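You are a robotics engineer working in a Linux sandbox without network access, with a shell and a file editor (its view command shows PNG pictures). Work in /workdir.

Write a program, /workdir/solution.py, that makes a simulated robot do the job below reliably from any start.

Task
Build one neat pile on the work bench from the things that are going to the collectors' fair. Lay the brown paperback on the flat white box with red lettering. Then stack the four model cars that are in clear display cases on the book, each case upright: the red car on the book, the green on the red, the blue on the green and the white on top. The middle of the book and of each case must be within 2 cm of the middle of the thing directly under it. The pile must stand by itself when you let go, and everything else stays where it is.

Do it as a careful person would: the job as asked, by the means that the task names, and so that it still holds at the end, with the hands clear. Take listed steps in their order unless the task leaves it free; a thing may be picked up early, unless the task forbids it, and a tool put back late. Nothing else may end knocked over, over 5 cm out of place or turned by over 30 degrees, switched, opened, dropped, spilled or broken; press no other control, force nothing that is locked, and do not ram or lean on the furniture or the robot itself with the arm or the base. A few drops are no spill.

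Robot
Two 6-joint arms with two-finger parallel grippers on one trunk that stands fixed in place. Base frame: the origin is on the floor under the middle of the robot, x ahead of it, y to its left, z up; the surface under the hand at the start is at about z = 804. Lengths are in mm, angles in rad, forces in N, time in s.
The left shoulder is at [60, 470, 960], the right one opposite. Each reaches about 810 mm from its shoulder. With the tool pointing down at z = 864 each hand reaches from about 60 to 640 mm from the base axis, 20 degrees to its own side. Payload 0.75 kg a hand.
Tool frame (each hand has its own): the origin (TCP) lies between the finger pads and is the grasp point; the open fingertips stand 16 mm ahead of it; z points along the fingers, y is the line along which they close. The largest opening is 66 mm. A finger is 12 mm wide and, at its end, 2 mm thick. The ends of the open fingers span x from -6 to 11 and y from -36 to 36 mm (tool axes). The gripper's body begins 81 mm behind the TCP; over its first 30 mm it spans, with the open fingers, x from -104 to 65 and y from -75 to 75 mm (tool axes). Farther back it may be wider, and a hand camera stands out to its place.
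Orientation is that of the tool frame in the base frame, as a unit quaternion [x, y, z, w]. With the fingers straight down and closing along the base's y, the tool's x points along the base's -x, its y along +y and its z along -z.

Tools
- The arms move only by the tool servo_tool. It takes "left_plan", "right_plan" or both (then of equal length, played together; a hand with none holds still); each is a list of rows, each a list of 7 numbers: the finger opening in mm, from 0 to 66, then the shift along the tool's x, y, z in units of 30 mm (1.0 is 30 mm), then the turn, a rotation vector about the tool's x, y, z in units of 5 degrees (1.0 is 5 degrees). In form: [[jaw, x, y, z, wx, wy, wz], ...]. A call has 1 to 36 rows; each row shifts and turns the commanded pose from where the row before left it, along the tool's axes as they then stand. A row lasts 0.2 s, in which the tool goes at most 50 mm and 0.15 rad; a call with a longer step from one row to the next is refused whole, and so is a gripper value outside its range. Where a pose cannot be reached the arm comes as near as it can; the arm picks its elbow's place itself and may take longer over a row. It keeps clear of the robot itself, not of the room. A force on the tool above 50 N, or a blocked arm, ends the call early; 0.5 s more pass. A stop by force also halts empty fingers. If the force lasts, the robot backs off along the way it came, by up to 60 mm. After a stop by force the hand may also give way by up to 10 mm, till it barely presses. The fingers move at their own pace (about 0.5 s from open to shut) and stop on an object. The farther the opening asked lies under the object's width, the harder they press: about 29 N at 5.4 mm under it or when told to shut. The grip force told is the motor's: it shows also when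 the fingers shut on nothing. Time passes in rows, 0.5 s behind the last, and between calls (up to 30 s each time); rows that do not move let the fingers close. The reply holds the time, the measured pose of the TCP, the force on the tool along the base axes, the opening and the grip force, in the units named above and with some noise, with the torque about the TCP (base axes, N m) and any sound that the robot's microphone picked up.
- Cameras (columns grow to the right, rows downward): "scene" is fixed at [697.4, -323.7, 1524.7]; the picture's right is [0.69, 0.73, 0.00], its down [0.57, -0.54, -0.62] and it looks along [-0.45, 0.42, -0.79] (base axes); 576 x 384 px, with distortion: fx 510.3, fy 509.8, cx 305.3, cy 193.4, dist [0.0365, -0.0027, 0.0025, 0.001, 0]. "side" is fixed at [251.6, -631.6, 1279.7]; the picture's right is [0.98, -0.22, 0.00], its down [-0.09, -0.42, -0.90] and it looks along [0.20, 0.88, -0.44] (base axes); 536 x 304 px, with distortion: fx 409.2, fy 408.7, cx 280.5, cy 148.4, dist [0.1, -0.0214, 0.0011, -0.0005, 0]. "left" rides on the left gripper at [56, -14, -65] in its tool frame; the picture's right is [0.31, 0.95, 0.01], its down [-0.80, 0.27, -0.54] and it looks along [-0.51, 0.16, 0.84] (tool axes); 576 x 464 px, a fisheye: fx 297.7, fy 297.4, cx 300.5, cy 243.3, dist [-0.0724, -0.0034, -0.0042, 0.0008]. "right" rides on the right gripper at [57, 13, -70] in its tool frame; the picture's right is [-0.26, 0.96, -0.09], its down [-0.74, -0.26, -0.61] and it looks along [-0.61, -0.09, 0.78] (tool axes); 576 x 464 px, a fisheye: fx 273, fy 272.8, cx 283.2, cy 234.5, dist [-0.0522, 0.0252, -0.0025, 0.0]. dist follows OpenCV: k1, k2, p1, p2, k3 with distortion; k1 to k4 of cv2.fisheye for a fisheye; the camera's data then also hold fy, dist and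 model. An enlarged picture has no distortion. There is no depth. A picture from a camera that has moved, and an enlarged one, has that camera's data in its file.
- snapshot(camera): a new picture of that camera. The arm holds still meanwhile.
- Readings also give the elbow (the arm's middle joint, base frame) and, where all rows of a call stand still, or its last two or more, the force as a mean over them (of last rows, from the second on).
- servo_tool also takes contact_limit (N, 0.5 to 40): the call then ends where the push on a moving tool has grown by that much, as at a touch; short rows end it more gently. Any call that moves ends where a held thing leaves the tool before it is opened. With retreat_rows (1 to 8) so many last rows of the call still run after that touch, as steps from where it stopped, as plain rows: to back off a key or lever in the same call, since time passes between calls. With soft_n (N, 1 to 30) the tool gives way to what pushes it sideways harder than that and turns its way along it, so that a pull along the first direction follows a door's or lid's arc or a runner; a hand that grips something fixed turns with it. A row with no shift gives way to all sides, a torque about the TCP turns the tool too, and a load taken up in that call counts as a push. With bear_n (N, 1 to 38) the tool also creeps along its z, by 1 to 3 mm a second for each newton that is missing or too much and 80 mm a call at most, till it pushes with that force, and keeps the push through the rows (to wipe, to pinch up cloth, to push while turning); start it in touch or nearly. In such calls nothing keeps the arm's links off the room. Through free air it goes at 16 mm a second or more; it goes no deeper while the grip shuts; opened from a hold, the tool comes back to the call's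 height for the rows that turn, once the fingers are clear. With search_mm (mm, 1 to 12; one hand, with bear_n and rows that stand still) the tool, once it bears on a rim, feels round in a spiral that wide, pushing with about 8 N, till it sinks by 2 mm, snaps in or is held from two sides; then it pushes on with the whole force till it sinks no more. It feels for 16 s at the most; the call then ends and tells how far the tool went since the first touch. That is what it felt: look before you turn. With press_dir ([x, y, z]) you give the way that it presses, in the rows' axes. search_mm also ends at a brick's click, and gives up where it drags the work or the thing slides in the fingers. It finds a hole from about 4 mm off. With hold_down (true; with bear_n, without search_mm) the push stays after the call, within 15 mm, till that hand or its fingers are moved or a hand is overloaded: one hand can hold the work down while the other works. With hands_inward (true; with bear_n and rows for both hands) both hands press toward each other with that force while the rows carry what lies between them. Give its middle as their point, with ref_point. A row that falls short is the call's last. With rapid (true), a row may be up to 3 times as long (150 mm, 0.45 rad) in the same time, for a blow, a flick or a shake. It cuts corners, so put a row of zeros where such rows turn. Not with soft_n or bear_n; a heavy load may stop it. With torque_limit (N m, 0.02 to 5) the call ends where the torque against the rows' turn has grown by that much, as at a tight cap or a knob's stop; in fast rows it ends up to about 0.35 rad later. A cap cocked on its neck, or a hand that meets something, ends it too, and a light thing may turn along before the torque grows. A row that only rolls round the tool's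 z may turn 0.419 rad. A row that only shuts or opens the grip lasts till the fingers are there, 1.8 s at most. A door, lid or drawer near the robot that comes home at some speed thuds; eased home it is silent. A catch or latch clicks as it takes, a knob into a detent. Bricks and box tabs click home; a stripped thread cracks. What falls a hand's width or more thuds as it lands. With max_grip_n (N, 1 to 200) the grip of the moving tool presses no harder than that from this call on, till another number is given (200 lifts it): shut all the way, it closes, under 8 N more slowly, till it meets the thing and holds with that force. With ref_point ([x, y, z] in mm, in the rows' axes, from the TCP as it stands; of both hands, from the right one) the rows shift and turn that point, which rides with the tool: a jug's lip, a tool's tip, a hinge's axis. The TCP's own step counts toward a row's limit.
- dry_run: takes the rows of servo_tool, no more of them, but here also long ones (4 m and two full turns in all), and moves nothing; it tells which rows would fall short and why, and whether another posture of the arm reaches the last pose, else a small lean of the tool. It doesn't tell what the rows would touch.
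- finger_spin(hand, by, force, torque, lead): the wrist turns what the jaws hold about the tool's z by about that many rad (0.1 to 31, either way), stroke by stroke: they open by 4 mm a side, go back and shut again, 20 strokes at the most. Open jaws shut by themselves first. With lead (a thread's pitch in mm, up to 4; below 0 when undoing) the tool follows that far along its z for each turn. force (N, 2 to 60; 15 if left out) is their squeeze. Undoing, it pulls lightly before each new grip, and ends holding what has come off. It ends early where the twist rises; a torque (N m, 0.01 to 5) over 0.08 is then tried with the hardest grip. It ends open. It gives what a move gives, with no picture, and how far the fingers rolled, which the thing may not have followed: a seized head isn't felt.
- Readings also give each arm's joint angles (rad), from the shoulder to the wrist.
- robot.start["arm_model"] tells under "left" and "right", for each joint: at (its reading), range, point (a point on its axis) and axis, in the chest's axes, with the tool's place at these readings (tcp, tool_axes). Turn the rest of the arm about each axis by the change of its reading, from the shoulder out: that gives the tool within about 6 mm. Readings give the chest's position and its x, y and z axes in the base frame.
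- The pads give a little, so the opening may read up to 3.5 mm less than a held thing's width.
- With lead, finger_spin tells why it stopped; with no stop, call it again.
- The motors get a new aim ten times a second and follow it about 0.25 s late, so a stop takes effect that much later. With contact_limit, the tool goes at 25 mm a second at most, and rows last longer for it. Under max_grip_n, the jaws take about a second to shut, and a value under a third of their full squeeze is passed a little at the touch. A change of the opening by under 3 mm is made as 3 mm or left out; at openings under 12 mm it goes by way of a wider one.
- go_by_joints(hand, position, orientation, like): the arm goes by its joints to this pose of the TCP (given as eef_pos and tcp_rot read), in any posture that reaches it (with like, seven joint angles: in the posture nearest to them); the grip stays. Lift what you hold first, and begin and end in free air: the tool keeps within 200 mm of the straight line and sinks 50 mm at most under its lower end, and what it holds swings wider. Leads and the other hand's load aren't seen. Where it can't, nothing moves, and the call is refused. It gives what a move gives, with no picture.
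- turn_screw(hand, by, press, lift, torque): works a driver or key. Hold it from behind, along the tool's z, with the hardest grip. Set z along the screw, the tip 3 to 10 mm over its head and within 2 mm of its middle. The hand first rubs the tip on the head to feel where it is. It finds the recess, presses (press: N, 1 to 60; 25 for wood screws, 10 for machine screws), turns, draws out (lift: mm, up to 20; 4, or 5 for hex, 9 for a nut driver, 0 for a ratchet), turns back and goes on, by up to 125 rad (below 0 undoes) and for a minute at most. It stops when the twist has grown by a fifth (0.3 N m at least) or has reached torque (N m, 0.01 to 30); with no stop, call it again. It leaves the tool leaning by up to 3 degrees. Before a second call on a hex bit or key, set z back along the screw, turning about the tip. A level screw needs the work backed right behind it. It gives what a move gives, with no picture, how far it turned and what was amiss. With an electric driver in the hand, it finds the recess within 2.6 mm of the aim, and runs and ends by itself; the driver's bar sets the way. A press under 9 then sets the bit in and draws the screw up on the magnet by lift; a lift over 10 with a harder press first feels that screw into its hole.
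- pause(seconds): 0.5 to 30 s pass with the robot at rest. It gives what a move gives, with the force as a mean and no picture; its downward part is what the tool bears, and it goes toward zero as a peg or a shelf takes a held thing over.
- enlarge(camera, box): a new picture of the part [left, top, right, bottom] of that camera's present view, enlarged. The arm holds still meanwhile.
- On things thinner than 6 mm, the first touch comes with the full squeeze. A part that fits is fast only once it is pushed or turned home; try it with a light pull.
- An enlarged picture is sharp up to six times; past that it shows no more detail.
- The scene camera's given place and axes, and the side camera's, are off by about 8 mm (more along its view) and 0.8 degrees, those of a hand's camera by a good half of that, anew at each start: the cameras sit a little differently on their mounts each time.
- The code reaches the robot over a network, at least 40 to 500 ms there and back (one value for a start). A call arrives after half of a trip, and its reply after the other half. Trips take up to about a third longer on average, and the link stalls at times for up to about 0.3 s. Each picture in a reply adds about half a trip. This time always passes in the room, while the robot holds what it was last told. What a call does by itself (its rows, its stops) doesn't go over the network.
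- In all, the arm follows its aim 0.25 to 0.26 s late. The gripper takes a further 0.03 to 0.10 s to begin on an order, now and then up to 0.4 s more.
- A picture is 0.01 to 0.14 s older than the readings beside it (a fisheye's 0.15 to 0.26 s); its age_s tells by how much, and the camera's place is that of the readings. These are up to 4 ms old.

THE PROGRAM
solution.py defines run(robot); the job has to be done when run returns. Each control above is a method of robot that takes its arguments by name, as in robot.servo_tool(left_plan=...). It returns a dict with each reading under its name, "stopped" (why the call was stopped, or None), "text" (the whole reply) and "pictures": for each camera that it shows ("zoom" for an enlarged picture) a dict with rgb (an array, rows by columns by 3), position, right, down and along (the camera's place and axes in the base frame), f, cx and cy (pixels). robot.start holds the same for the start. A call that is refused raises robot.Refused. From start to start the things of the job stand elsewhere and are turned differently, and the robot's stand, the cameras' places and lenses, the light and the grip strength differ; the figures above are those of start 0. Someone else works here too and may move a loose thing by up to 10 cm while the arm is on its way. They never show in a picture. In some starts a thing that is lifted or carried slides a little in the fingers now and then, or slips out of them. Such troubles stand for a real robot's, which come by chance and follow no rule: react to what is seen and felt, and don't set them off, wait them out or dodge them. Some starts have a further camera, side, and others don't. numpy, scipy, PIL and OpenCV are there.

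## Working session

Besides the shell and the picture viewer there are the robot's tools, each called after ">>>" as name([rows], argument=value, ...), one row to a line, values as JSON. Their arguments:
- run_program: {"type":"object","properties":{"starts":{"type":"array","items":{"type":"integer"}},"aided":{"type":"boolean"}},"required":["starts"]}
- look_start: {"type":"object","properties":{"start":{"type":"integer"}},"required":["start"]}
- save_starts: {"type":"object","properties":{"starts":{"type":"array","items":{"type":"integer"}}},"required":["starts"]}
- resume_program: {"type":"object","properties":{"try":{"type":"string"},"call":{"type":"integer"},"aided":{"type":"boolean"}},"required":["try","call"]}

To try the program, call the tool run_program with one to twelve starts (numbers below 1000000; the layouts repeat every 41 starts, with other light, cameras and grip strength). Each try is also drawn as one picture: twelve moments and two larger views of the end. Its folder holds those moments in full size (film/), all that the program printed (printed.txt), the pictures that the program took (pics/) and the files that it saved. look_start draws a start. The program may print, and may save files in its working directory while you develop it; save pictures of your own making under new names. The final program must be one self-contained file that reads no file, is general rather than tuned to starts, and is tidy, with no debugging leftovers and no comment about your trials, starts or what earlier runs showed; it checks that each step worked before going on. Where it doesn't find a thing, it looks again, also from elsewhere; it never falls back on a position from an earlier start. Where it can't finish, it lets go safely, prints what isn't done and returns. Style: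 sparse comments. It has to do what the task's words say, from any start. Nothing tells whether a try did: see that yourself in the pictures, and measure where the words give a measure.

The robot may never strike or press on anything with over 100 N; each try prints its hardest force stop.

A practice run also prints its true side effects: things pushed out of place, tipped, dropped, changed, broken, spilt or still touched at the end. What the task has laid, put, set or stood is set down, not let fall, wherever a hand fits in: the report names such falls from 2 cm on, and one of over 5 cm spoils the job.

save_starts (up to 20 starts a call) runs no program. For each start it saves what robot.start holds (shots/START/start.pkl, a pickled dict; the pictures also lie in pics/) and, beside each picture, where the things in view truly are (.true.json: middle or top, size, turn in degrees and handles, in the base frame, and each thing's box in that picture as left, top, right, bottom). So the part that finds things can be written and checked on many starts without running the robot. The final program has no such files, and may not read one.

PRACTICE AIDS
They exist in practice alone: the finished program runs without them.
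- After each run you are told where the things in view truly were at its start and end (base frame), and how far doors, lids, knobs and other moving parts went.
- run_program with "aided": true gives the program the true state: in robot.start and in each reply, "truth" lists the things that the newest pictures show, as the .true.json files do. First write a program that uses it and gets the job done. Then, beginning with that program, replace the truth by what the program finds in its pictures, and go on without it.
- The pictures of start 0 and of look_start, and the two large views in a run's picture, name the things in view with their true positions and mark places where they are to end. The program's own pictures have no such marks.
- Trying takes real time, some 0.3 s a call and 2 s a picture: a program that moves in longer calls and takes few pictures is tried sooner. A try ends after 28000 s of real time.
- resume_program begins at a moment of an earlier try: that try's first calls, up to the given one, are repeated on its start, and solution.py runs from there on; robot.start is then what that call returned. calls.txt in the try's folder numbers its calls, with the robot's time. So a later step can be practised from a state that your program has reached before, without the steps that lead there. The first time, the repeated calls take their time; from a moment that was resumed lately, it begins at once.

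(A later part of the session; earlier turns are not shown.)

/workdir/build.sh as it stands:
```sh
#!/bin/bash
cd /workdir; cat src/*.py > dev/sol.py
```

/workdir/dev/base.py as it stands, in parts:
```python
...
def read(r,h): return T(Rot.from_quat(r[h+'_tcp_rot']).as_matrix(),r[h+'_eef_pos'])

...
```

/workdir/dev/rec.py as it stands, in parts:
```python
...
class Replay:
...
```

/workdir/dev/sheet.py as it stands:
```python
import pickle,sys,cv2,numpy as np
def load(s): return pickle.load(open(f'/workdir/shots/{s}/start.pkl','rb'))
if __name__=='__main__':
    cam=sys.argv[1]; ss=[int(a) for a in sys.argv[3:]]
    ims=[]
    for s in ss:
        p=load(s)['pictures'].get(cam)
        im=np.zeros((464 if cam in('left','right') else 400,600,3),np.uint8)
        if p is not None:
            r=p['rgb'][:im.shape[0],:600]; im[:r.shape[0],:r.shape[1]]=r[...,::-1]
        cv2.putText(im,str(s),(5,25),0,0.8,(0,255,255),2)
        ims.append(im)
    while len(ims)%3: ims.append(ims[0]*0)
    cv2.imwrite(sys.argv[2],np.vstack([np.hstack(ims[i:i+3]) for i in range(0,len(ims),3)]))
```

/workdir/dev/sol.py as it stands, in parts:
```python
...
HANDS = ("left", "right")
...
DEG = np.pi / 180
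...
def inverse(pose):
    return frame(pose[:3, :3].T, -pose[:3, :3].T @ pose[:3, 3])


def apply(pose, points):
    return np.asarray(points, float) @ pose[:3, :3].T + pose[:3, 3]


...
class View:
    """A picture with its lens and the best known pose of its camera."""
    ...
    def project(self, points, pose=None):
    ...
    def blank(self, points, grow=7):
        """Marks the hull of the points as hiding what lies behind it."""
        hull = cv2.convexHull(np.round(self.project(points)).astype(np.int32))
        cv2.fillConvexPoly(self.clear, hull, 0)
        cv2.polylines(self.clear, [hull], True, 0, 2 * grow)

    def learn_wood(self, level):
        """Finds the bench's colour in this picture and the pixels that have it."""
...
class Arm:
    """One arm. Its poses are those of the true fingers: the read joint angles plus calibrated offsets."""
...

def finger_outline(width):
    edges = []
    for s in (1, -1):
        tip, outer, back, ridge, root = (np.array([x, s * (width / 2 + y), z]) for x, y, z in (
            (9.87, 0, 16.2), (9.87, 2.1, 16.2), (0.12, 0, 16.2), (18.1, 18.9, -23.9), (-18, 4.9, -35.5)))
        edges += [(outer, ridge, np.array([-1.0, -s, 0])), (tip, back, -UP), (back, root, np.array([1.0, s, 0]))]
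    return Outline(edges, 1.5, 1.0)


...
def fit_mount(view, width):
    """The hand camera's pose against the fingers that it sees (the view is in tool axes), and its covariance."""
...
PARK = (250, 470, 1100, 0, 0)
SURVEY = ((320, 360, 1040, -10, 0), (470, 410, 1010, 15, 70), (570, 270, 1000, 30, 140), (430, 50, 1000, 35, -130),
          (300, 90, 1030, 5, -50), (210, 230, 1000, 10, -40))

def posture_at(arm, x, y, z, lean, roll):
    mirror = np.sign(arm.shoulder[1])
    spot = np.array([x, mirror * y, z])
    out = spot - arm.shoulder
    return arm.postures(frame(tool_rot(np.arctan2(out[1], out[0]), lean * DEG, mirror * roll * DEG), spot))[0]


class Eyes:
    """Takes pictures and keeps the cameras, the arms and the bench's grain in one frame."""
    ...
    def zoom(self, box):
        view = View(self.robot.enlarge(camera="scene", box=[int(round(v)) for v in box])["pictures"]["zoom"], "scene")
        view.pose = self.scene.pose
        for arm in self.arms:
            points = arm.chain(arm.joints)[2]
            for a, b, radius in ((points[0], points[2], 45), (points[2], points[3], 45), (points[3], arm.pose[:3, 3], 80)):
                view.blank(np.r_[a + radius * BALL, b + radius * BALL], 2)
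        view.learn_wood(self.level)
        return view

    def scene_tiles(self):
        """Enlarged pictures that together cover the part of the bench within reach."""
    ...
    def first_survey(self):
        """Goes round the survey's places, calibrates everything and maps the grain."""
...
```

```bash
cd /workdir; cat > dev/grid.py <<'E'
import cv2,numpy as np
def grid(ims,cols,size=(480,387),out='/workdir/view/a.png'):
    T=[]
    for im in ims:
        im=np.clip(im,0,255).astype(np.uint8)
        if im.ndim==2: im=np.dstack([im]*3)
        s=min(size[0]/im.shape[1],size[1]/im.shape[0]); im=cv2.resize(im,None,fx=s,fy=s,interpolation=cv2.INTER_AREA if s<1 else cv2.INTER_LINEAR)
        t=np.zeros((size[1],size[0],3),np.uint8); t[:im.shape[0],:im.shape[1]]=im[:size[1],:size[0]]; T.append(t)
    while len(T)%cols: T.append(T[0]*0)
    cv2.imwrite(out,np.vstack([np.hstack(T[i:i+cols]) for i in range(0,len(T),cols)])[...,::-1])
E
cat > dev/t_views.py <<'E'
import sys,time; sys.path.insert(0,'/workdir/dev')
from sol import *
from rec import *
from grid import grid
r=Replay(sys.argv[1]); t=time.time()
arms=[Arm(r,h) for h in HANDS]; e=Eyes(r,arms); V=e.first_survey(); print(time.time()-t,[ (a.calibrated/DEG).round(1) for a in arms])
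grid([v.rgb*(0.5+0.5*v.clear[...,None]) for v in V],4,(450,340))
E
python3 dev/t_views.py runs/008_start5
```

```text
9.603952169418335 [array([-0.1, -0. ,  0.3, -1.6, -0.2, -0.1]), array([ 0.9, -0.5,  0.5, -0.7, -3. ,  3. ])]
```

View /workdir/view/a.png

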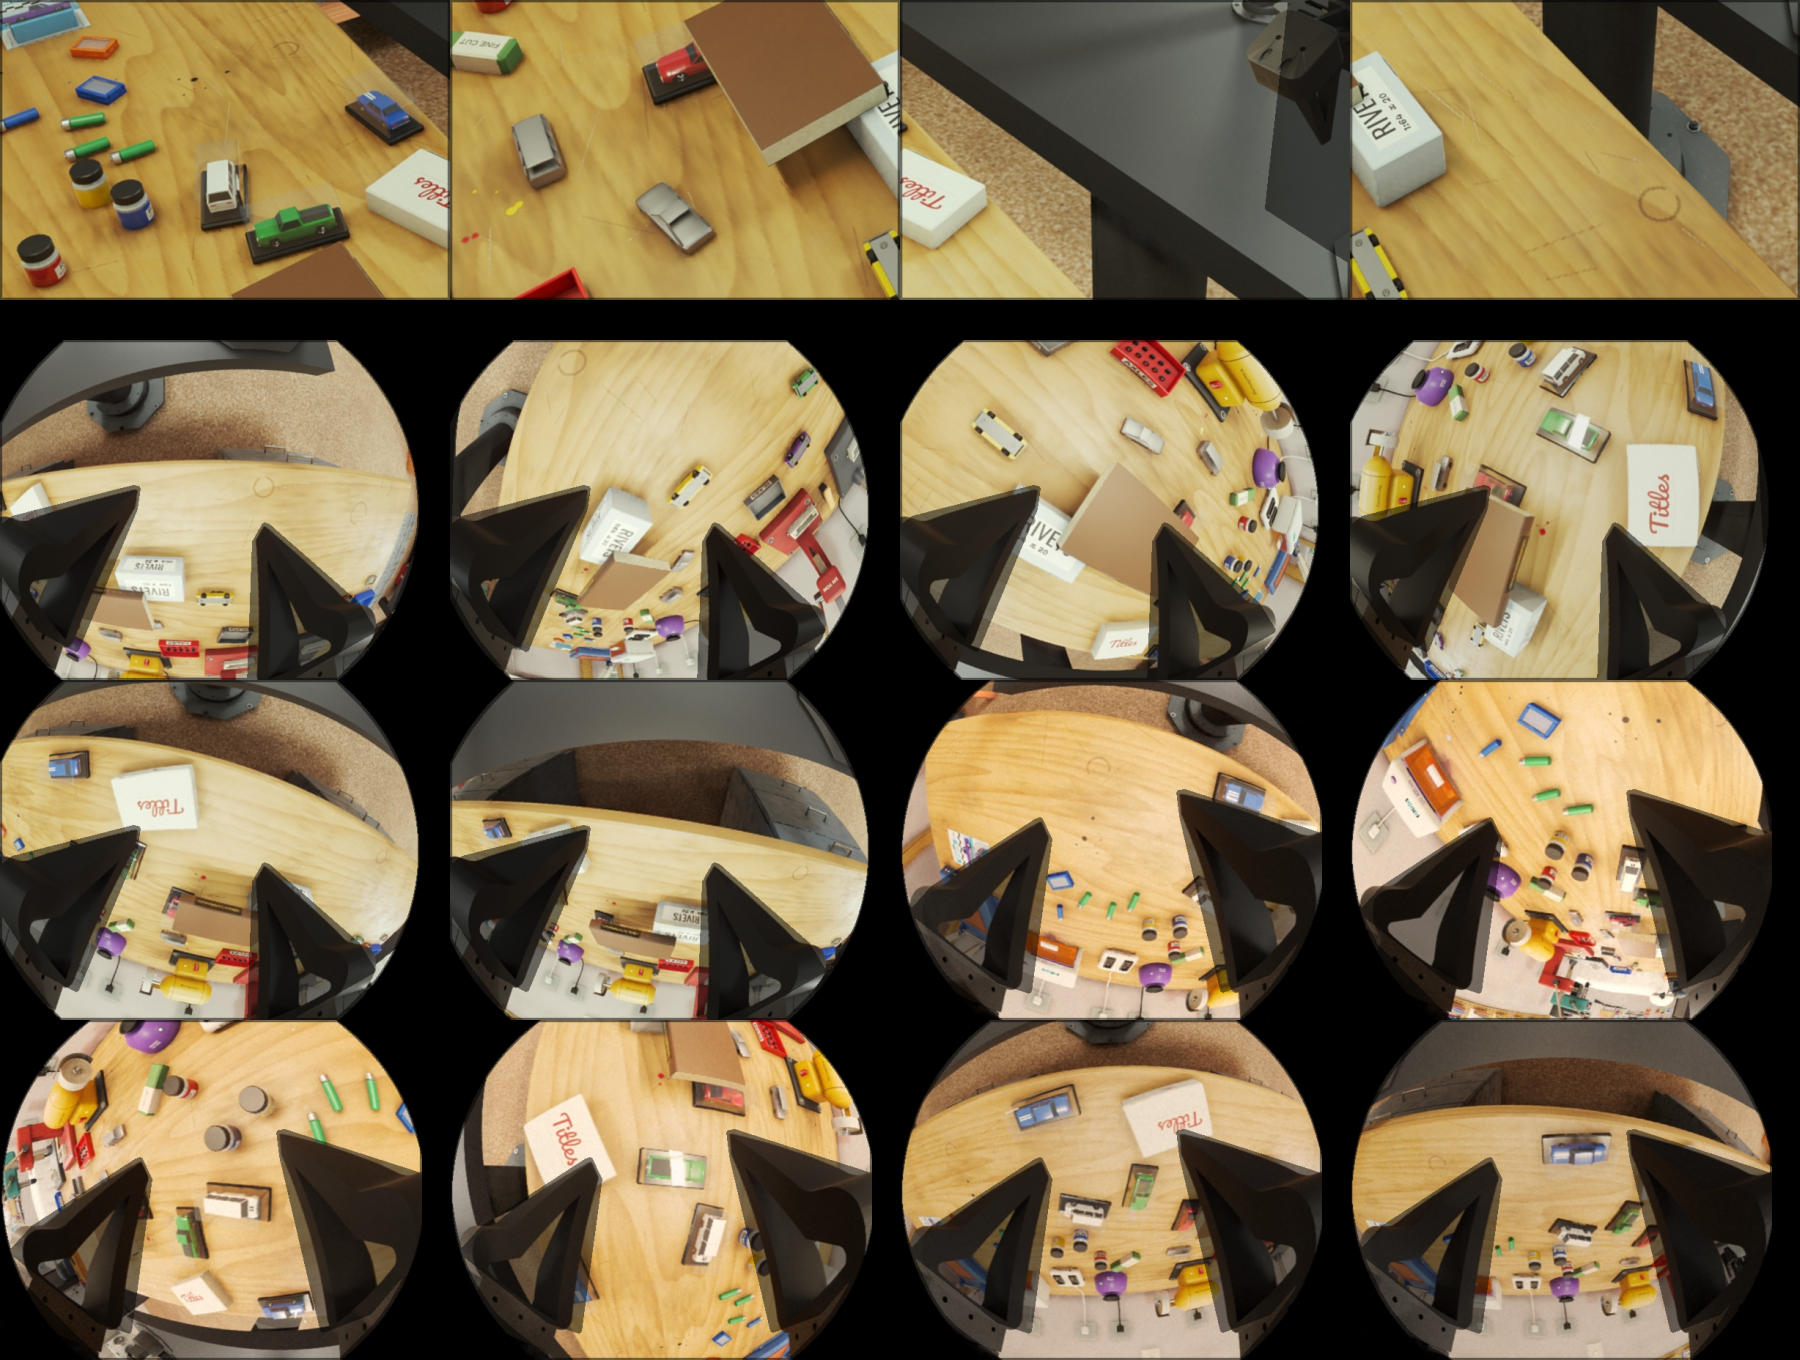

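```bash
cd /workdir; python3 - <<'E'
p='/workdir/src/h_eyes.py'; s=open(p).read()
s=s.replace("""SURVEY = ((320, 360, 1040, -10, 0), (470, 410, 1010, 15, 70), (570, 270, 1000, 30, 140), (430, 50, 1000, 35, -130),
          (300, 90, 1030, 5, -50), (210, 230, 1000, 10, -40))""","""SURVEY = ((370, 370, 1040, -10, 0), (490, 390, 1010, 15, 70), (590, 240, 1000, 30, 140), (440, 50, 1000, 35, -130),
          (340, 90, 1030, 10, -50), (300, 240, 1010, 0, -30))""")
s=s.replace("""        view.learn_wood(self.level)
        return view

    def look""","""        view.blank(apply(arm.pose, RAIL_FACE), 3)
        view.learn_wood(self.level)
        return view

    def look""")
open(p,'w').write(s)
p='/workdir/src/d_arm.py'; s=open(p).read()
s=s.replace("""def finger_outline(width):""","""RAIL_FACE = np.array(list(itertools.product((-24, 22), np.linspace(-78, 78, 9), (-79,))))


def finger_outline(width):""")
open(p,'w').write(s)
E
./build.sh; python3 - <<'E'
import sys,time; sys.path.insert(0,'/workdir/dev')
from sol import *
from sheet import load
from grid import grid
class R: start=load(0)
ims=[]
for h in HANDS:
    a=Arm(R,h); print([posture_at(a,*p).round(2).tolist() for p in SURVEY])
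    v=View(R.start['pictures'][h],h); v.given=v.pose=inverse(a.reading)@v.given; v.pose,_=fit_mount(v,66)
    im=(v.rgb/255)**.5*255
    for u in v.project(RAIL_FACE): cv2.circle(im,tuple(int(x) for x in u),3,(255,0,0),-1)
    ims.append(im)
grid(ims,2,(576,464))
E
```

```text
[[0.31, 0.01, 1.64, 0.0, 1.67, 0.0], [0.18, 0.1, 1.63, -0.0, 1.14, -1.22], [0.41, 0.43, 1.25, 0.0, 0.93, -2.44], [0.84, 0.35, 1.42, 0.0, 0.76, 2.27], [0.94, 0.27, 1.32, -0.0, 1.37, 0.87], [0.76, -0.07, 1.83, 0.0, 1.39, 0.52]]
[[0.31, 0.01, 1.64, 0.0, 1.67, 0.0], [0.18, 0.1, 1.63, 0.0, 1.14, -1.22], [0.41, 0.43, 1.25, 0.0, 0.93, -2.44], [0.84, 0.35, 1.42, 0.0, 0.76, 2.27], [0.94, 0.27, 1.32, -0.0, 1.37, 0.87], [0.76, -0.07, 1.82, 0.0, 1.39, 0.52]]
```

View /workdir/view/a.png

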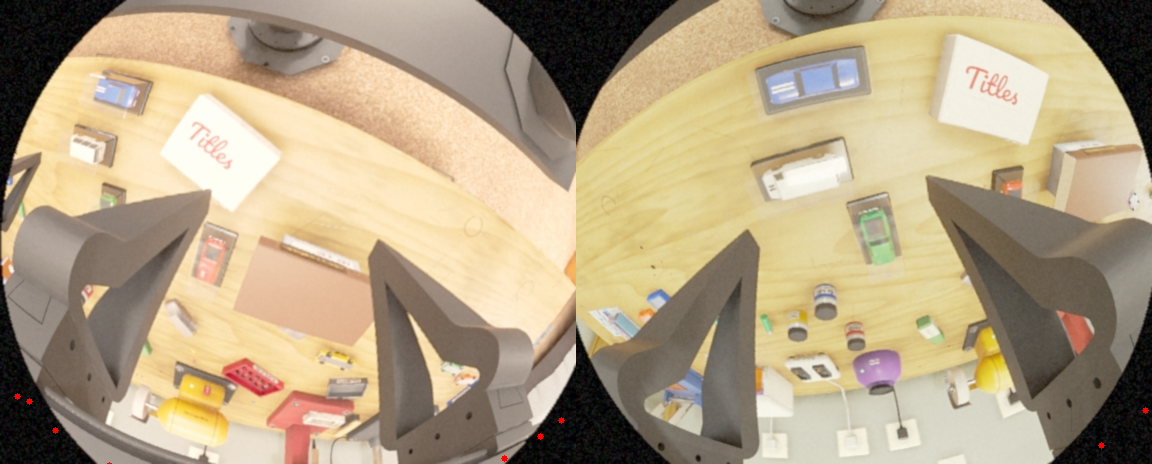

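```bash
cd /workdir; python3 - <<'E'
p='/workdir/src/h_eyes.py'; s=open(p).read()
s=s.replace("        view.blank(apply(arm.pose, RAIL_FACE), 3)\n","")
open(p,'w').write(s)
p='/workdir/src/d_arm.py'; s=open(p).read()
s=s.replace("""RAIL_FACE = np.array(list(itertools.product((-24, 22), np.linspace(-78, 78, 9), (-79,))))


""","")
open(p,'w').write(s)
E
./build.sh
```

```text
(no output)
```

>>> run_program(starts=[1,2,4,5,11,14,16,23,27,33,35,40])

```text
start 1: the program ran to its end; ended at 68 s after 44 calls; force stops 0; side effects: none; picture: runs/009_start1/film.png
truly, at the start (base frame, mm): paperback middle [481.0, 132.0, 845.0], turned 85.0 degrees; document box middle [332.0, 105.0, 814.0], turned 22.0 degrees; cased model car middle [494.0, -9.0, 822.0], turned 10.0 degrees; cased model car middle [564.0, -76.0, 822.0], turned -3.0 degrees; cased model car middle [380.0, -314.0, 822.0], turned -110.0 degrees; cased model car middle [425.0, -171.0, 822.0], turned -102.0 degrees; flat rechargeable battery middle [548.0, -315.0, 806.0], turned -30.0 degrees; paint jar cap middle [595.0, -194.0, 839.0], turned -121.0 degrees; paint jar middle [595.0, -194.0, 816.0], turned -121.0 degrees; scrap sedan middle [640.0, 611.0, 810.0], turned -105.0 degrees; flat rechargeable battery middle [601.0, -379.0, 806.0], turned -4.0 degrees; paint jar cap middle [655.0, -183.0, 839.0], turned -143.0 degrees; charged rechargeable battery middle [551.0, -454.0, 806.0], turned -24.0 degrees; paint jar middle [655.0, -183.0, 816.0], turned -143.0 degrees; torn mould middle [642.0, 818.0, 806.0], turned -107.0 degrees; scrap coupe middle [688.0, 708.0, 809.0], turned -89.0 degrees
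truly, at the end (base frame, mm): paperback middle [481.0, 132.0, 845.0], turned 85.0 degrees; document box middle [332.0, 105.0, 814.0], turned 22.0 degrees; cased model car middle [494.0, -9.0, 822.0], turned 10.0 degrees; cased model car middle [564.0, -76.0, 822.0], turned -3.0 degrees; cased model car middle [380.0, -314.0, 822.0], turned -110.0 degrees; cased model car middle [425.0, -171.0, 822.0], turned -102.0 degrees; charged rechargeable battery middle [551.0, -454.0, 806.0], turned -24.0 degrees; resin window mould middle [544.0, -585.0, 806.0], turned -85.0 degrees; parts box middle [488.0, 222.0, 824.0], turned -95.0 degrees; flat rechargeable battery middle [548.0, -315.0, 806.0], turned -30.0 degrees
truly, parts that move: front wheels turns from 0 (shut) to 360 (open) degrees: -0 at the start, -0 to -0 on the way, -0 at the end; rear wheels turns from 0 (shut) to 360 (open) degrees: -0 at the start, -0 to -0 on the way, -0 at the end; front wheels turns from 0 (shut) to 360 (open) degrees: -0 at the start, -0 to -0 on the way, -0 at the end; rear wheels turns from 0 (shut) to 360 (open) degrees: -0 at the start, -0 to -0 on the way, -0 at the end; front wheels turns from 0 (shut) to 360 (open) degrees: -0 at the start, -0 to -0 on the way, -0 at the end; rear wheels turns from 0 (shut) to 360 (open) degrees: -0 at the start, -0 to -0 on the way, -0 at the end; battery contact spring slides from 0 (shut) to 2 (open) mm: -0 at the start, -0 to -0 on the way, -0 at the end
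794.3 16 [1, 1, 1, 1, 1, 1, 1, 1, 1, 1, 1, 1]

start 2: the program ran to its end; ended at 51 s after 45 calls; force stops 0; side effects: none; picture: runs/009_start2/film.png
truly, at the start (base frame, mm): paperback middle [397.0, 215.0, 851.0], turned 71.0 degrees; document box middle [280.0, 167.0, 808.0], turned -120.0 degrees; cased model car middle [457.0, 114.0, 816.0], turned 16.0 degrees; cased model car middle [479.0, -11.0, 816.0], turned -6.0 degrees; cased model car middle [291.0, -47.0, 816.0], turned -94.0 degrees; cased model car middle [381.0, -23.0, 816.0], turned -87.0 degrees; paint jar cap middle [567.0, -84.0, 833.0], turned -88.0 degrees; paint jar middle [567.0, -84.0, 810.0], turned -88.0 degrees; parts box middle [401.0, 325.0, 816.0], turned -89.0 degrees; flat rechargeable battery middle [515.0, -206.0, 800.0], turned -49.0 degrees; paint jar cap middle [648.0, -68.0, 833.0], turned -97.0 degrees; paint jar cap middle [632.0, -180.0, 833.0], turned -122.0 degrees; paint jar middle [648.0, -68.0, 810.0], turned -97.0 degrees; dull fastback body shell middle [521.0, 302.0, 801.0], turned -81.0 degrees; paint jar middle [632.0, -180.0, 810.0], turned -122.0 degrees; flat rechargeable battery middle [562.0, -285.0, 800.0], turned 20.0 degrees
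truly, at the end (base frame, mm): paperback middle [397.0, 215.0, 851.0], turned 71.0 degrees; document box middle [280.0, 167.0, 808.0], turned -120.0 degrees; cased model car middle [457.0, 114.0, 816.0], turned 16.0 degrees; cased model car middle [479.0, -11.0, 816.0], turned -6.0 degrees; cased model car middle [291.0, -47.0, 816.0], turned -94.0 degrees; cased model car middle [381.0, -23.0, 816.0], turned -87.0 degrees; parts box middle [401.0, 325.0, 816.0], turned -89.0 degrees; rear wheels middle [466.0, 498.0, 810.0], turned to -0.0 degrees (shut 0.0, open 360.0); rebuilt sedan middle [475.0, 476.0, 804.0], turned -65.0 degrees; front wheels middle [485.0, 455.0, 810.0], turned to -0.0 degrees (shut 0.0, open 360.0); resin window mould middle [506.0, -346.0, 800.0], turned -71.0 degrees; resin window mould middle [551.0, -502.0, 800.0], turned -54.0 degrees; dull fastback body shell middle [521.0, 302.0, 801.0], turned -81.0 degrees; unsealed blister card middle [555.0, -645.0, 810.0], turned -179.0 degrees
truly, parts that move: rear wheels turns from 0 (shut) to 360 (open) degrees: -0 at the start, -0 to -0 on the way, -0 at the end; front wheels turns from 0 (shut) to 360 (open) degrees: -0 at the start, -0 to -0 on the way, -0 at the end; press lever turns from 0 (shut) to 85 (open) degrees: -0 at the start, -0 to -0 on the way, -0 at the end; buffing wheel turns from 0 (shut) to 360 (open) degrees: 0 at the start, 0 to 0 on the way, 0 at the end; buffer switch turns from -12 (shut) to 12 (open) degrees: -12 at the start, -12 to -12 on the way, -12 at the end; curing lamp start button slides from 0 (shut) to 2 (open) mm: -0 at the start, -0 to -0 on the way, -0 at the end; sealer switch turns from -12 (shut) to 12 (open) degrees: -12 at the start, -12 to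 -12 on the way, -12 at the end; battery contact spring slides from 0 (shut) to 2 (open) mm: -0 at the start, -0 to -0 on the way, -0 at the end
790.4 17 [1, 1, 1, 1, 1, 1, 1, 1, 1, 1, 1, 1]

start 4: the program ran to its end; ended at 54 s after 44 calls; force stops 0; side effects: none; picture: runs/009_start4/film.png
truly, at the start (base frame, mm): paperback middle [321.0, 237.0, 835.0], turned -92.0 degrees; document box middle [307.0, 31.0, 811.0], turned 84.0 degrees; cased model car middle [392.0, 140.0, 820.0], turned -15.0 degrees; cased model car middle [530.0, -67.0, 820.0], turned 13.0 degrees; cased model car middle [311.0, -278.0, 820.0], turned -106.0 degrees; cased model car middle [431.0, -257.0, 820.0], turned -71.0 degrees; parts box middle [438.0, 294.0, 823.0], turned -89.0 degrees; paint jar cap middle [576.0, -142.0, 836.0], turned -102.0 degrees; flat rechargeable battery middle [541.0, -248.0, 803.0], turned -3.0 degrees; dull van body shell middle [623.0, 202.0, 810.0], turned -153.0 degrees; paint jar middle [576.0, -142.0, 813.0], turned -102.0 degrees; front wheels middle [552.0, 354.0, 813.0], turned to -0.0 degrees (shut 0.0, open 360.0); dull fastback body shell middle [597.0, 286.0, 805.0], turned -104.0 degrees; rebuilt sedan middle [559.0, 376.0, 807.0], turned -108.0 degrees; paint jar cap middle [637.0, -39.0, 836.0], turned -79.0 degrees; paint jar middle [637.0, -39.0, 813.0], turned -79.0 degrees
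truly, at the end (base frame, mm): paperback middle [321.0, 237.0, 835.0], turned -92.0 degrees; document box middle [307.0, 31.0, 811.0], turned 84.0 degrees; cased model car middle [392.0, 140.0, 820.0], turned -15.0 degrees; cased model car middle [530.0, -67.0, 820.0], turned 13.0 degrees; cased model car middle [311.0, -278.0, 820.0], turned -106.0 degrees; cased model car middle [431.0, -257.0, 820.0], turned -71.0 degrees; parts box middle [438.0, 294.0, 823.0], turned -89.0 degrees; resin window mould middle [542.0, -433.0, 803.0], turned -70.0 degrees; front wheels middle [552.0, 354.0, 813.0], turned to -0.0 degrees (shut 0.0, open 360.0); rear wheels middle [566.0, 399.0, 813.0], turned to -0.0 degrees (shut 0.0, open 360.0); rebuilt sedan middle [559.0, 376.0, 807.0], turned -108.0 degrees
truly, parts that move: front wheels turns from 0 (shut) to 360 (open) degrees: -0 at the start, -0 to -0 on the way, -0 at the end; rear wheels turns from 0 (shut) to 360 (open) degrees: -0 at the start, -0 to -0 on the way, -0 at the end; front wheels turns from 0 (shut) to 360 (open) degrees: -0 at the start, -0 to -0 on the way, -0 at the end; front wheels turns from 0 (shut) to 360 (open) degrees: -0 at the start, -0 to -0 on the way, -0 at the end; press lever turns from 0 (shut) to 85 (open) degrees: -0 at the start, -0 to -0 on the way, -0 at the end; rear wheels turns from 0 (shut) to 360 (open) degrees: -0 at the start, -0 to -0 on the way, -0 at the end; rear wheels turns from 0 (shut) to 360 (open) degrees: -0 at the start, -0 to -0 on the way, -0 at the end; battery contact spring slides from 0 (shut) to 2 (open) mm: -0 at the start, -0 to -0 on the way, -0 at the end
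792.3 16 [1, 1, 1, 1, 1, 1, 1, 1, 1, 1, 1, 1]

start 5: the program ran to its end; ended at 53 s after 44 calls; force stops 0; side effects: none; picture: runs/009_start5/film.png
truly, at the start (base frame, mm): paperback middle [567.0, 146.0, 871.0], turned 173.0 degrees; document box middle [362.0, 4.0, 823.0], turned -76.0 degrees; cased model car middle [607.0, 50.0, 832.0], turned -12.0 degrees; cased model car middle [500.0, -53.0, 832.0], turned -17.0 degrees; cased model car middle [317.0, -175.0, 832.0], turned -89.0 degrees; cased model car middle [529.0, -166.0, 832.0], turned -115.0 degrees; scrap sedan middle [684.0, 635.0, 819.0], turned -107.0 degrees; paint jar cap middle [616.0, -197.0, 848.0], turned -98.0 degrees; paint jar middle [616.0, -197.0, 825.0], turned -98.0 degrees
truly, at the end (base frame, mm): paperback middle [567.0, 146.0, 871.0], turned 173.0 degrees; document box middle [362.0, 4.0, 823.0], turned -76.0 degrees; cased model car middle [607.0, 50.0, 832.0], turned -12.0 degrees; cased model car middle [500.0, -53.0, 832.0], turned -17.0 degrees; cased model car middle [317.0, -175.0, 832.0], turned -89.0 degrees; cased model car middle [529.0, -166.0, 832.0], turned -115.0 degrees; resin window mould middle [518.0, -569.0, 815.0], turned -49.0 degrees; resin window mould middle [550.0, -464.0, 815.0], turned -65.0 degrees; parts box middle [519.0, 252.0, 835.0], turned -97.0 degrees; flat rechargeable battery middle [592.0, -412.0, 815.0], turned -23.0 degrees
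truly, parts that move: front wheels turns from 0 (shut) to 360 (open) degrees: -0 at the start, -0 to -0 on the way, -0 at the end; rear wheels turns from 0 (shut) to 360 (open) degrees: -0 at the start, -0 to -0 on the way, -0 at the end; front wheels turns from 0 (shut) to 360 (open) degrees: -0 at the start, -0 to -0 on the way, -0 at the end; front wheels turns from 0 (shut) to 360 (open) degrees: -0 at the start, -0 to -0 on the way, -0 at the end; rear wheels turns from 0 (shut) to 360 (open) degrees: -0 at the start, -0 to -0 on the way, -0 at the end; rear wheels turns from 0 (shut) to 360 (open) degrees: -0 at the start, -0 to -0 on the way, -0 at the end; battery contact spring slides from 0 (shut) to 2 (open) mm: -0 at the start, -0 to -0 on the way, -0 at the end
805.4 16 [1, 1, 1, 1, 1, 1, 1, 1, 1, 1, 1, 1]

start 11: the program ran to its end; ended at 60 s after 44 calls; force stops 0; side effects: none; picture: runs/009_start11/film.png
truly, at the start (base frame, mm): paperback middle [453.0, 253.0, 846.0], turned 93.0 degrees; document box middle [339.0, 72.0, 816.0], turned 128.0 degrees; cased model car middle [540.0, 95.0, 824.0], turned -7.0 degrees; cased model car middle [501.0, -7.0, 824.0], turned 7.0 degrees; cased model car middle [395.0, -196.0, 824.0], turned -89.0 degrees; cased model car middle [562.0, -92.0, 824.0], turned -80.0 degrees; parts box middle [449.0, 344.0, 826.0], turned -87.0 degrees; paint jar cap middle [626.0, -30.0, 841.0], turned -53.0 degrees; paint jar middle [626.0, -30.0, 818.0], turned -53.0 degrees; flat rechargeable battery middle [641.0, -165.0, 808.0], turned -33.0 degrees; flat rechargeable battery middle [637.0, -238.0, 808.0], turned 4.0 degrees; dull van body shell middle [640.0, 212.0, 815.0], turned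 -155.0 degrees; flat rechargeable battery middle [638.0, -278.0, 808.0], turned 10.0 degrees; dull fastback body shell middle [609.0, 348.0, 809.0], turned -110.0 degrees; resin window mould middle [591.0, -370.0, 808.0], turned -79.0 degrees; rebuilt sedan middle [524.0, 457.0, 812.0], turned -108.0 degrees
truly, at the end (base frame, mm): paperback middle [453.0, 253.0, 846.0], turned 93.0 degrees; document box middle [339.0, 72.0, 816.0], turned 128.0 degrees; cased model car middle [540.0, 95.0, 824.0], turned -7.0 degrees; cased model car middle [501.0, -7.0, 824.0], turned 7.0 degrees; cased model car middle [395.0, -196.0, 824.0], turned -89.0 degrees; cased model car middle [562.0, -92.0, 824.0], turned -80.0 degrees; parts box middle [449.0, 344.0, 826.0], turned -87.0 degrees; rebuilt sedan middle [524.0, 457.0, 812.0], turned -108.0 degrees; resin window mould middle [545.0, -470.0, 808.0], turned -81.0 degrees; rear wheels middle [569.0, 551.0, 816.0], turned to -0.0 degrees (shut 0.0, open 360.0); rebuilt coupe middle [586.0, 536.0, 811.0], turned -42.0 degrees
truly, parts that move: rear wheels turns from 0 (shut) to 360 (open) degrees: -0 at the start, -0 to -0 on the way, -0 at the end; front wheels turns from 0 (shut) to 360 (open) degrees: -0 at the start, -0 to -0 on the way, -0 at the end; rear wheels turns from 0 (shut) to 360 (open) degrees: -0 at the start, -0 to -0 on the way, -0 at the end; rear wheels turns from 0 (shut) to 360 (open) degrees: -0 at the start, -0 to -0 on the way, -0 at the end; front wheels turns from 0 (shut) to 360 (open) degrees: -0 at the start, -0 to -0 on the way, -0 at the end; front wheels turns from 0 (shut) to 360 (open) degrees: -0 at the start, -0 to -0 on the way, -0 at the end; sealer switch turns from -12 (shut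) to 12 (open) degrees: -12 at the start, -12 to -12 on the way, -12 at the end; battery contact spring slides from 0 (shut) to 2 (open) mm: -0 at the start, -0 to -0 on the way, -0 at the end
798.4 16 [1, 1, 1, 1, 1, 1, 1, 1, 1, 1, 1, 1]

start 14: the program ran to its end; ended at 72 s after 44 calls; force stops 0; side effects: none; picture: runs/009_start14/film.png
truly, at the start (base frame, mm): paperback middle [456.0, 303.0, 863.0], turned -86.0 degrees; document box middle [365.0, -50.0, 813.0], turned 83.0 degrees; cased model car middle [489.0, 130.0, 822.0], turned 14.0 degrees; cased model car middle [577.0, -43.0, 822.0], turned 13.0 degrees; cased model car middle [326.0, -184.0, 822.0], turned -81.0 degrees; cased model car middle [452.0, -85.0, 822.0], turned -94.0 degrees; parts box middle [456.0, 302.0, 825.0], turned -86.0 degrees; paint jar cap middle [629.0, -113.0, 839.0], turned -110.0 degrees; dull van body shell middle [594.0, 135.0, 812.0], turned -69.0 degrees; paint jar middle [629.0, -113.0, 815.0], turned -110.0 degrees
truly, at the end (base frame, mm): paperback middle [456.0, 303.0, 863.0], turned -86.0 degrees; document box middle [365.0, -50.0, 813.0], turned 83.0 degrees; cased model car middle [489.0, 130.0, 822.0], turned 14.0 degrees; cased model car middle [577.0, -43.0, 822.0], turned 13.0 degrees; cased model car middle [326.0, -184.0, 822.0], turned -81.0 degrees; cased model car middle [452.0, -85.0, 822.0], turned -94.0 degrees; parts box middle [456.0, 302.0, 825.0], turned -86.0 degrees; rear wheels middle [549.0, 440.0, 816.0], turned to -0.0 degrees (shut 0.0, open 360.0); rebuilt sedan middle [564.0, 422.0, 809.0], turned -50.0 degrees; front wheels middle [580.0, 404.0, 816.0], turned to -0.0 degrees (shut 0.0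, open 360.0); resin window mould middle [570.0, -379.0, 805.0], turned -69.0 degrees
truly, parts that move: rear wheels turns from 0 (shut) to 360 (open) degrees: -0 at the start, -0 to -0 on the way, -0 at the end; front wheels turns from 0 (shut) to 360 (open) degrees: -0 at the start, -0 to -0 on the way, -0 at the end; press lever turns from 0 (shut) to 85 (open) degrees: -0 at the start, -0 to -0 on the way, -0 at the end; rear wheels turns from 0 (shut) to 360 (open) degrees: -0 at the start, -0 to -0 on the way, -0 at the end; front wheels turns from 0 (shut) to 360 (open) degrees: -0 at the start, -0 to -0 on the way, -0 at the end; front wheels turns from 0 (shut) to 360 (open) degrees: -0 at the start, -0 to -0 on the way, -0 at the end; rear wheels turns from 0 (shut) to 360 (open) degrees: -0 at the start, -0 to -0 on the way, -0 at the end
795.7 16 [1, 1, 1, 1, 1, 1, 1, 1, 1, 1, 1, 1]

start 16: the program ran to its end; ended at 51 s after 45 calls; force stops 0; side effects: none; picture: runs/009_start16/film.png
truly, at the start (base frame, mm): paperback middle [317.0, 160.0, 813.0], turned 168.0 degrees; document box middle [307.0, -52.0, 817.0], turned 48.0 degrees; cased model car middle [456.0, 55.0, 826.0], turned -10.0 degrees; cased model car middle [458.0, -1.0, 826.0], turned -3.0 degrees; cased model car middle [329.0, -391.0, 826.0], turned -104.0 degrees; cased model car middle [394.0, -193.0, 826.0], turned -89.0 degrees; parts box middle [432.0, 239.0, 827.0], turned -91.0 degrees; dull fastback body shell middle [529.0, 179.0, 811.0], turned -30.0 degrees; paint jar cap middle [579.0, -83.0, 843.0], turned -100.0 degrees; paint jar middle [579.0, -83.0, 819.0], turned -100.0 degrees; dull van body shell middle [618.0, 5.0, 816.0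], turned -56.0 degrees; paint jar cap middle [601.0, -148.0, 843.0], turned -125.0 degrees; paint jar middle [601.0, -148.0, 819.0], turned -125.0 degrees; wheel axle middle [666.0, 229.0, 811.0], turned -74.0 degrees; wheel axle middle [664.0, 248.0, 811.0], turned -74.0 degrees; wheel axle middle [655.0, 266.0, 811.0], turned -74.0 degrees
truly, at the end (base frame, mm): paperback middle [317.0, 160.0, 813.0], turned 168.0 degrees; document box middle [307.0, -52.0, 817.0], turned 48.0 degrees; cased model car middle [456.0, 55.0, 826.0], turned -10.0 degrees; cased model car middle [458.0, -1.0, 826.0], turned -3.0 degrees; cased model car middle [329.0, -391.0, 826.0], turned -104.0 degrees; cased model car middle [394.0, -193.0, 826.0], turned -89.0 degrees; resin window mould middle [514.0, -464.0, 809.0], turned -132.0 degrees; parts box middle [432.0, 239.0, 827.0], turned -91.0 degrees; rebuilt sedan middle [561.0, 414.0, 814.0], turned -57.0 degrees; flat rechargeable battery middle [556.0, -373.0, 810.0], turned 19.0 degrees; resin window mould middle [549.0, -589.0, 809.0], turned -86.0 degrees; flat rechargeable battery middle [531.0, -306.0, 810.0], turned -62.0 degrees
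truly, parts that move: rear wheels turns from 0 (shut) to 360 (open) degrees: -0 at the start, -0 to -0 on the way, -0 at the end; front wheels turns from 0 (shut) to 360 (open) degrees: -0 at the start, -0 to -0 on the way, -0 at the end; front wheels turns from 0 (shut) to 360 (open) degrees: -0 at the start, -0 to -0 on the way, -0 at the end; rear wheels turns from 0 (shut) to 360 (open) degrees: -0 at the start, -0 to -0 on the way, -0 at the end; front wheels turns from 0 (shut) to 360 (open) degrees: -0 at the start, -0 to -0 on the way, -0 at the end; press lever turns from 0 (shut) to 85 (open) degrees: -0 at the start, -0 to -0 on the way, -0 at the end; rear wheels turns from 0 (shut) to 360 (open) degrees: -0 at the start, -0 to -0 on the way, -0 at the end; battery contact spring slides from 0 (shut) to 2 (open) mm: -0 at the start, -0 to -0 on the way, -0 at the end
800.7 17 [1, 1, 1, 1, 1, 1, 1, 1, 1, 1, 1, 1]

start 23: the program ran to its end; ended at 51 s after 44 calls; force stops 0; side effects: none; picture: runs/009_start23/film.png
truly, at the start (base frame, mm): paperback middle [438.0, 288.0, 864.0], turned -93.0 degrees; document box middle [331.0, -18.0, 814.0], turned 121.0 degrees; cased model car middle [424.0, 150.0, 822.0], turned 4.0 degrees; cased model car middle [484.0, -46.0, 822.0], turned -2.0 degrees; cased model car middle [300.0, -189.0, 822.0], turned -109.0 degrees; cased model car middle [394.0, -270.0, 822.0], turned -85.0 degrees; parts box middle [438.0, 287.0, 826.0], turned -93.0 degrees; paint jar cap middle [558.0, -159.0, 839.0], turned -35.0 degrees; paint jar middle [558.0, -159.0, 816.0], turned -35.0 degrees; dull fastback body shell middle [561.0, 225.0, 807.0], turned -104.0 degrees; flat rechargeable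 battery middle [525.0, -247.0, 806.0], turned -62.0 degrees; dull van body shell middle [616.0, 157.0, 813.0], turned -79.0 degrees; polishing compound bar middle [606.0, 7.0, 811.0], turned 3.0 degrees; paint jar cap middle [647.0, -86.0, 839.0], turned -113.0 degrees; front wheels middle [573.0, 349.0, 816.0], turned to -0.0 degrees (shut 0.0, open 360.0); paint jar middle [647.0, -86.0, 816.0], turned -113.0 degrees
truly, at the end (base frame, mm): paperback middle [438.0, 288.0, 864.0], turned -93.0 degrees; document box middle [331.0, -18.0, 814.0], turned 121.0 degrees; cased model car middle [424.0, 150.0, 822.0], turned 4.0 degrees; cased model car middle [484.0, -46.0, 822.0], turned -2.0 degrees; cased model car middle [300.0, -189.0, 822.0], turned -109.0 degrees; cased model car middle [394.0, -270.0, 822.0], turned -85.0 degrees; parts box middle [438.0, 287.0, 826.0], turned -93.0 degrees; resin window mould middle [484.0, -546.0, 806.0], turned -87.0 degrees; resin window mould middle [538.0, -429.0, 806.0], turned -94.0 degrees; unsealed blister card middle [526.0, -691.0, 816.0], turned 177.0 degrees; flat rechargeable battery middle [554.0, -324.0, 806.0], turned -28.0 degrees
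truly, parts that move: front wheels turns from 0 (shut) to 360 (open) degrees: -0 at the start, -0 to -0 on the way, -0 at the end; rear wheels turns from 0 (shut) to 360 (open) degrees: -0 at the start, -0 to -0 on the way, -0 at the end; front wheels turns from 0 (shut) to 360 (open) degrees: -0 at the start, -0 to -0 on the way, -0 at the end; rear wheels turns from 0 (shut) to 360 (open) degrees: -0 at the start, -0 to -0 on the way, -0 at the end; front wheels turns from 0 (shut) to 360 (open) degrees: -0 at the start, -0 to -0 on the way, -0 at the end; rear wheels turns from 0 (shut) to 360 (open) degrees: -0 at the start, -0 to -0 on the way, -0 at the end; battery contact spring slides from 0 (shut) to 2 (open) mm: -0 at the start, -0 to -0 on the way, -0 at the end
799.4 16 [1, 1, 1, 1, 1, 1, 1, 1, 1, 1, 1, 1]

start 27: the program ran to its end; ended at 55 s after 44 calls; force stops 0; side effects: none; picture: runs/009_start27/film.png
truly, at the start (base frame, mm): paperback middle [496.0, 238.0, 869.0], turned 85.0 degrees; document box middle [372.0, 199.0, 825.0], turned -104.0 degrees; cased model car middle [552.0, 136.0, 833.0], turned 14.0 degrees; cased model car middle [526.0, -33.0, 833.0], turned 3.0 degrees; cased model car middle [312.0, -184.0, 833.0], turned -91.0 degrees; cased model car middle [419.0, -245.0, 833.0], turned -85.0 degrees; paint jar cap middle [583.0, -97.0, 850.0], turned -123.0 degrees; flat rechargeable battery middle [568.0, -232.0, 817.0], turned -18.0 degrees; flat rechargeable battery middle [576.0, -164.0, 817.0], turned 27.0 degrees; resin window mould middle [488.0, -348.0, 817.0], turned -54.0 degrees; paint jar middle [583.0, -97.0, 827.0], turned -123.0 degrees; flat rechargeable battery middle [594.0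, -279.0, 817.0], turned 2.0 degrees; paint jar cap middle [680.0, -155.0, 850.0], turned -69.0 degrees; resin window mould middle [475.0, -452.0, 817.0], turned -45.0 degrees; paint jar middle [680.0, -155.0, 827.0], turned -69.0 degrees; charged rechargeable battery middle [626.0, -344.0, 817.0], turned -27.0 degrees
truly, at the end (base frame, mm): paperback middle [496.0, 238.0, 869.0], turned 85.0 degrees; document box middle [372.0, 199.0, 825.0], turned -104.0 degrees; cased model car middle [552.0, 136.0, 833.0], turned 14.0 degrees; cased model car middle [526.0, -33.0, 833.0], turned 3.0 degrees; cased model car middle [312.0, -184.0, 833.0], turned -91.0 degrees; cased model car middle [419.0, -245.0, 833.0], turned -85.0 degrees; resin window mould middle [475.0, -452.0, 817.0], turned -45.0 degrees; parts box middle [487.0, 362.0, 834.0], turned -95.0 degrees; resin window mould middle [488.0, -348.0, 817.0], turned -54.0 degrees; unsealed blister card middle [540.0, -618.0, 827.0], turned 175.0 degrees
truly, parts that move: front wheels turns from 0 (shut) to 360 (open) degrees: -0 at the start, -0 to -0 on the way, -0 at the end; rear wheels turns from 0 (shut) to 360 (open) degrees: -0 at the start, -0 to -0 on the way, -0 at the end; front wheels turns from 0 (shut) to 360 (open) degrees: -0 at the start, -0 to -0 on the way, -0 at the end; front wheels turns from 0 (shut) to 360 (open) degrees: -0 at the start, -0 to -0 on the way, -0 at the end; curing lamp start button slides from 0 (shut) to 2 (open) mm: -0 at the start, -0 to -0 on the way, -0 at the end; sealer switch turns from -12 (shut) to 12 (open) degrees: -12 at the start, -12 to -12 on the way, -12 at the end; battery contact spring slides from 0 (shut) to 2 (open) mm: -0 at the start,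 -0 to -0 on the way, -0 at the end
807.5 16 [1, 1, 1, 1, 1, 1, 1, 1, 1, 1, 1, 1]

start 33: the program ran to its end; ended at 73 s after 46 calls; force stops 0; side effects: none; picture: runs/009_start33/film.png
truly, at the start (base frame, mm): paperback middle [548.0, 307.0, 862.0], turned -97.0 degrees; document box middle [357.0, 21.0, 819.0], turned -92.0 degrees; cased model car middle [532.0, 175.0, 828.0], turned -15.0 degrees; cased model car middle [541.0, 28.0, 828.0], turned 7.0 degrees; cased model car middle [349.0, -167.0, 828.0], turned -86.0 degrees; cased model car middle [514.0, -139.0, 828.0], turned -86.0 degrees; paint jar cap middle [606.0, -131.0, 844.0], turned -125.0 degrees; paint jar middle [606.0, -131.0, 821.0], turned -125.0 degrees; flat rechargeable battery middle [583.0, -246.0, 811.0], turned -32.0 degrees
truly, at the end (base frame, mm): paperback middle [548.0, 307.0, 862.0], turned -97.0 degrees; document box middle [357.0, 21.0, 819.0], turned -92.0 degrees; cased model car middle [532.0, 175.0, 828.0], turned -15.0 degrees; cased model car middle [541.0, 28.0, 828.0], turned 7.0 degrees; cased model car middle [349.0, -167.0, 828.0], turned -86.0 degrees; cased model car middle [514.0, -139.0, 828.0], turned -86.0 degrees; parts box middle [548.0, 306.0, 828.0], turned -97.0 degrees
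truly, parts that move: front wheels turns from 0 (shut) to 360 (open) degrees: -0 at the start, -0 to -0 on the way, -0 at the end; rear wheels turns from 0 (shut) to 360 (open) degrees: -0 at the start, -0 to -0 on the way, -0 at the end; front wheels turns from 0 (shut) to 360 (open) degrees: -0 at the start, -0 to -0 on the way, -0 at the end; rear wheels turns from 0 (shut) to 360 (open) degrees: -0 at the start, -0 to -0 on the way, -0 at the end; front wheels turns from 0 (shut) to 360 (open) degrees: -0 at the start, -0 to -0 on the way, -0 at the end; rear wheels turns from 0 (shut) to 360 (open) degrees: -0 at the start, -0 to -0 on the way, -0 at the end
799.6 18 [1, 1, 1, 1, 1, 1, 1, 1, 1, 1, 1, 1]

start 35: the program ran to its end; ended at 60 s after 46 calls; force stops 0; side effects: none; picture: runs/009_start35/film.png
truly, at the start (base frame, mm): paperback middle [487.0, 213.0, 859.0], turned -95.0 degrees; document box middle [381.0, -39.0, 814.0], turned 81.0 degrees; cased model car middle [517.0, 18.0, 823.0], turned 3.0 degrees; cased model car middle [468.0, -206.0, 823.0], turned 1.0 degrees; cased model car middle [294.0, -268.0, 823.0], turned -95.0 degrees; cased model car middle [363.0, -244.0, 823.0], turned -94.0 degrees; paint jar cap middle [569.0, -222.0, 840.0], turned -110.0 degrees; paint jar middle [569.0, -222.0, 816.0], turned -110.0 degrees; flat rechargeable battery middle [591.0, -306.0, 807.0], turned -23.0 degrees; flat rechargeable battery middle [578.0, -375.0, 807.0], turned -28.0 degrees; flat rechargeable battery middle [546.0, -437.0, 807.0], turned -46.0 degrees; paint jar cap middle [603.0, -142.0, 840.0], turned -128.0 degrees; resin window mould middle [493.0, -515.0, 806.0], turned -92.0 degrees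; paint jar middle [603.0, -142.0, 816.0], turned -128.0 degrees; paint jar cap middle [698.0, -278.0, 840.0], turned -46.0 degrees; charged rechargeable battery middle [569.0, -521.0, 807.0], turned 3.0 degrees
truly, at the end (base frame, mm): paperback middle [487.0, 213.0, 859.0], turned -95.0 degrees; document box middle [381.0, -39.0, 814.0], turned 81.0 degrees; cased model car middle [517.0, 18.0, 823.0], turned 3.0 degrees; cased model car middle [468.0, -206.0, 823.0], turned 1.0 degrees; cased model car middle [294.0, -268.0, 823.0], turned -95.0 degrees; cased model car middle [363.0, -244.0, 823.0], turned -94.0 degrees; resin window mould middle [493.0, -515.0, 806.0], turned -92.0 degrees; flat rechargeable battery middle [546.0, -437.0, 807.0], turned -46.0 degrees; charged rechargeable battery middle [569.0, -521.0, 807.0], turned 3.0 degrees; parts box middle [486.0, 212.0, 824.0], turned -95.0 degrees
truly, parts that move: front wheels turns from 0 (shut) to 360 (open) degrees: -0 at the start, -0 to -0 on the way, -0 at the end; front wheels turns from 0 (shut) to 360 (open) degrees: -0 at the start, -0 to -0 on the way, -0 at the end; rear wheels turns from 0 (shut) to 360 (open) degrees: -0 at the start, -0 to -0 on the way, -0 at the end; front wheels turns from 0 (shut) to 360 (open) degrees: -0 at the start, -0 to -0 on the way, -0 at the end; rear wheels turns from 0 (shut) to 360 (open) degrees: -0 at the start, -0 to -0 on the way, -0 at the end; rear wheels turns from 0 (shut) to 360 (open) degrees: -0 at the start, -0 to -0 on the way, -0 at the end; battery contact spring slides from 0 (shut) to 2 (open) mm: -0 at the start, -0 to -0 on the way, -0 at the end
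791.9 18 [1, 1, 1, 1, 1, 1, 1, 1, 1, 1, 1, 1]

start 40: the program ran to its end; ended at 65 s after 46 calls; force stops 0; side effects: none; picture: runs/009_start40/film.png
truly, at the start (base frame, mm): paperback middle [364.0, 267.0, 859.0], turned 1.0 degrees; document box middle [298.0, 90.0, 823.0], turned 121.0 degrees; cased model car middle [434.0, 189.0, 832.0], turned 6.0 degrees; cased model car middle [489.0, 16.0, 832.0], turned 14.0 degrees; cased model car middle [325.0, -158.0, 832.0], turned -90.0 degrees; cased model car middle [498.0, -207.0, 832.0], turned -99.0 degrees; parts box middle [413.0, 284.0, 835.0], turned -89.0 degrees; dull fastback body shell middle [559.0, 188.0, 817.0], turned -120.0 degrees; paint jar cap middle [605.0, -55.0, 849.0], turned -98.0 degrees; flat rechargeable battery middle [575.0, -204.0, 816.0], turned 17.0 degrees; paint jar cap middle [616.0, -147.0, 849.0], turned -57.0 degrees; paint jar middle [605.0, -55.0, 825.0], turned -98.0 degrees; paint jar middle [616.0, -147.0, 825.0], turned -57.0 degrees; dull van body shell middle [615.0, 75.0, 822.0], turned -93.0 degrees; flat rechargeable battery middle [588.0, -264.0, 816.0], turned -51.0 degrees
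truly, at the end (base frame, mm): paperback middle [364.0, 267.0, 859.0], turned 1.0 degrees; document box middle [298.0, 90.0, 823.0], turned 121.0 degrees; cased model car middle [434.0, 189.0, 832.0], turned 6.0 degrees; cased model car middle [489.0, 16.0, 832.0], turned 14.0 degrees; cased model car middle [325.0, -158.0, 832.0], turned -90.0 degrees; cased model car middle [498.0, -207.0, 832.0], turned -99.0 degrees; parts box middle [413.0, 284.0, 835.0], turned -89.0 degrees; rear wheels middle [548.0, 536.0, 824.0], turned to -0.0 degrees (shut 0.0, open 360.0); front wheels middle [556.0, 491.0, 824.0], turned to -0.0 degrees (shut 0.0, open 360.0); rebuilt coupe middle [552.0, 513.0, 818.0], turned -79.0 degrees; resin window mould middle [548.0, -443.0, 815.0], turned -89.0 degrees; resin window mould middle [550.0, -513.0, 815.0], turned -79.0 degrees; rear wheels middle [589.0, 436.0, 826.0], turned to -0.0 degrees (shut 0.0, open 360.0); scrap sedan middle [524.0, 686.0, 819.0], turned -99.0 degrees
truly, parts that move: rear wheels turns from 0 (shut) to 360 (open) degrees: -0 at the start, -0 to -0 on the way, -0 at the end; front wheels turns from 0 (shut) to 360 (open) degrees: -0 at the start, -0 to -0 on the way, -0 at the end; rear wheels turns from 0 (shut) to 360 (open) degrees: -0 at the start, -0 to -0 on the way, -0 at the end; front wheels turns from 0 (shut) to 360 (open) degrees: -0 at the start, -0 to -0 on the way, -0 at the end; front wheels turns from 0 (shut) to 360 (open) degrees: -0 at the start, -0 to -0 on the way, -0 at the end; press lever turns from 0 (shut) to 85 (open) degrees: -0 at the start, -0 to -0 on the way, -0 at the end; buffer switch turns from -12 (shut) to 12 (open) degrees: -12 at the start, -12 to -12 on the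 way, -12 at the end; rear wheels turns from 0 (shut) to 360 (open) degrees: -0 at the start, -0 to -0 on the way, -0 at the end
808.6 18 [1, 1, 1, 1, 1, 1, 1, 1, 1, 1, 1, 1]
```

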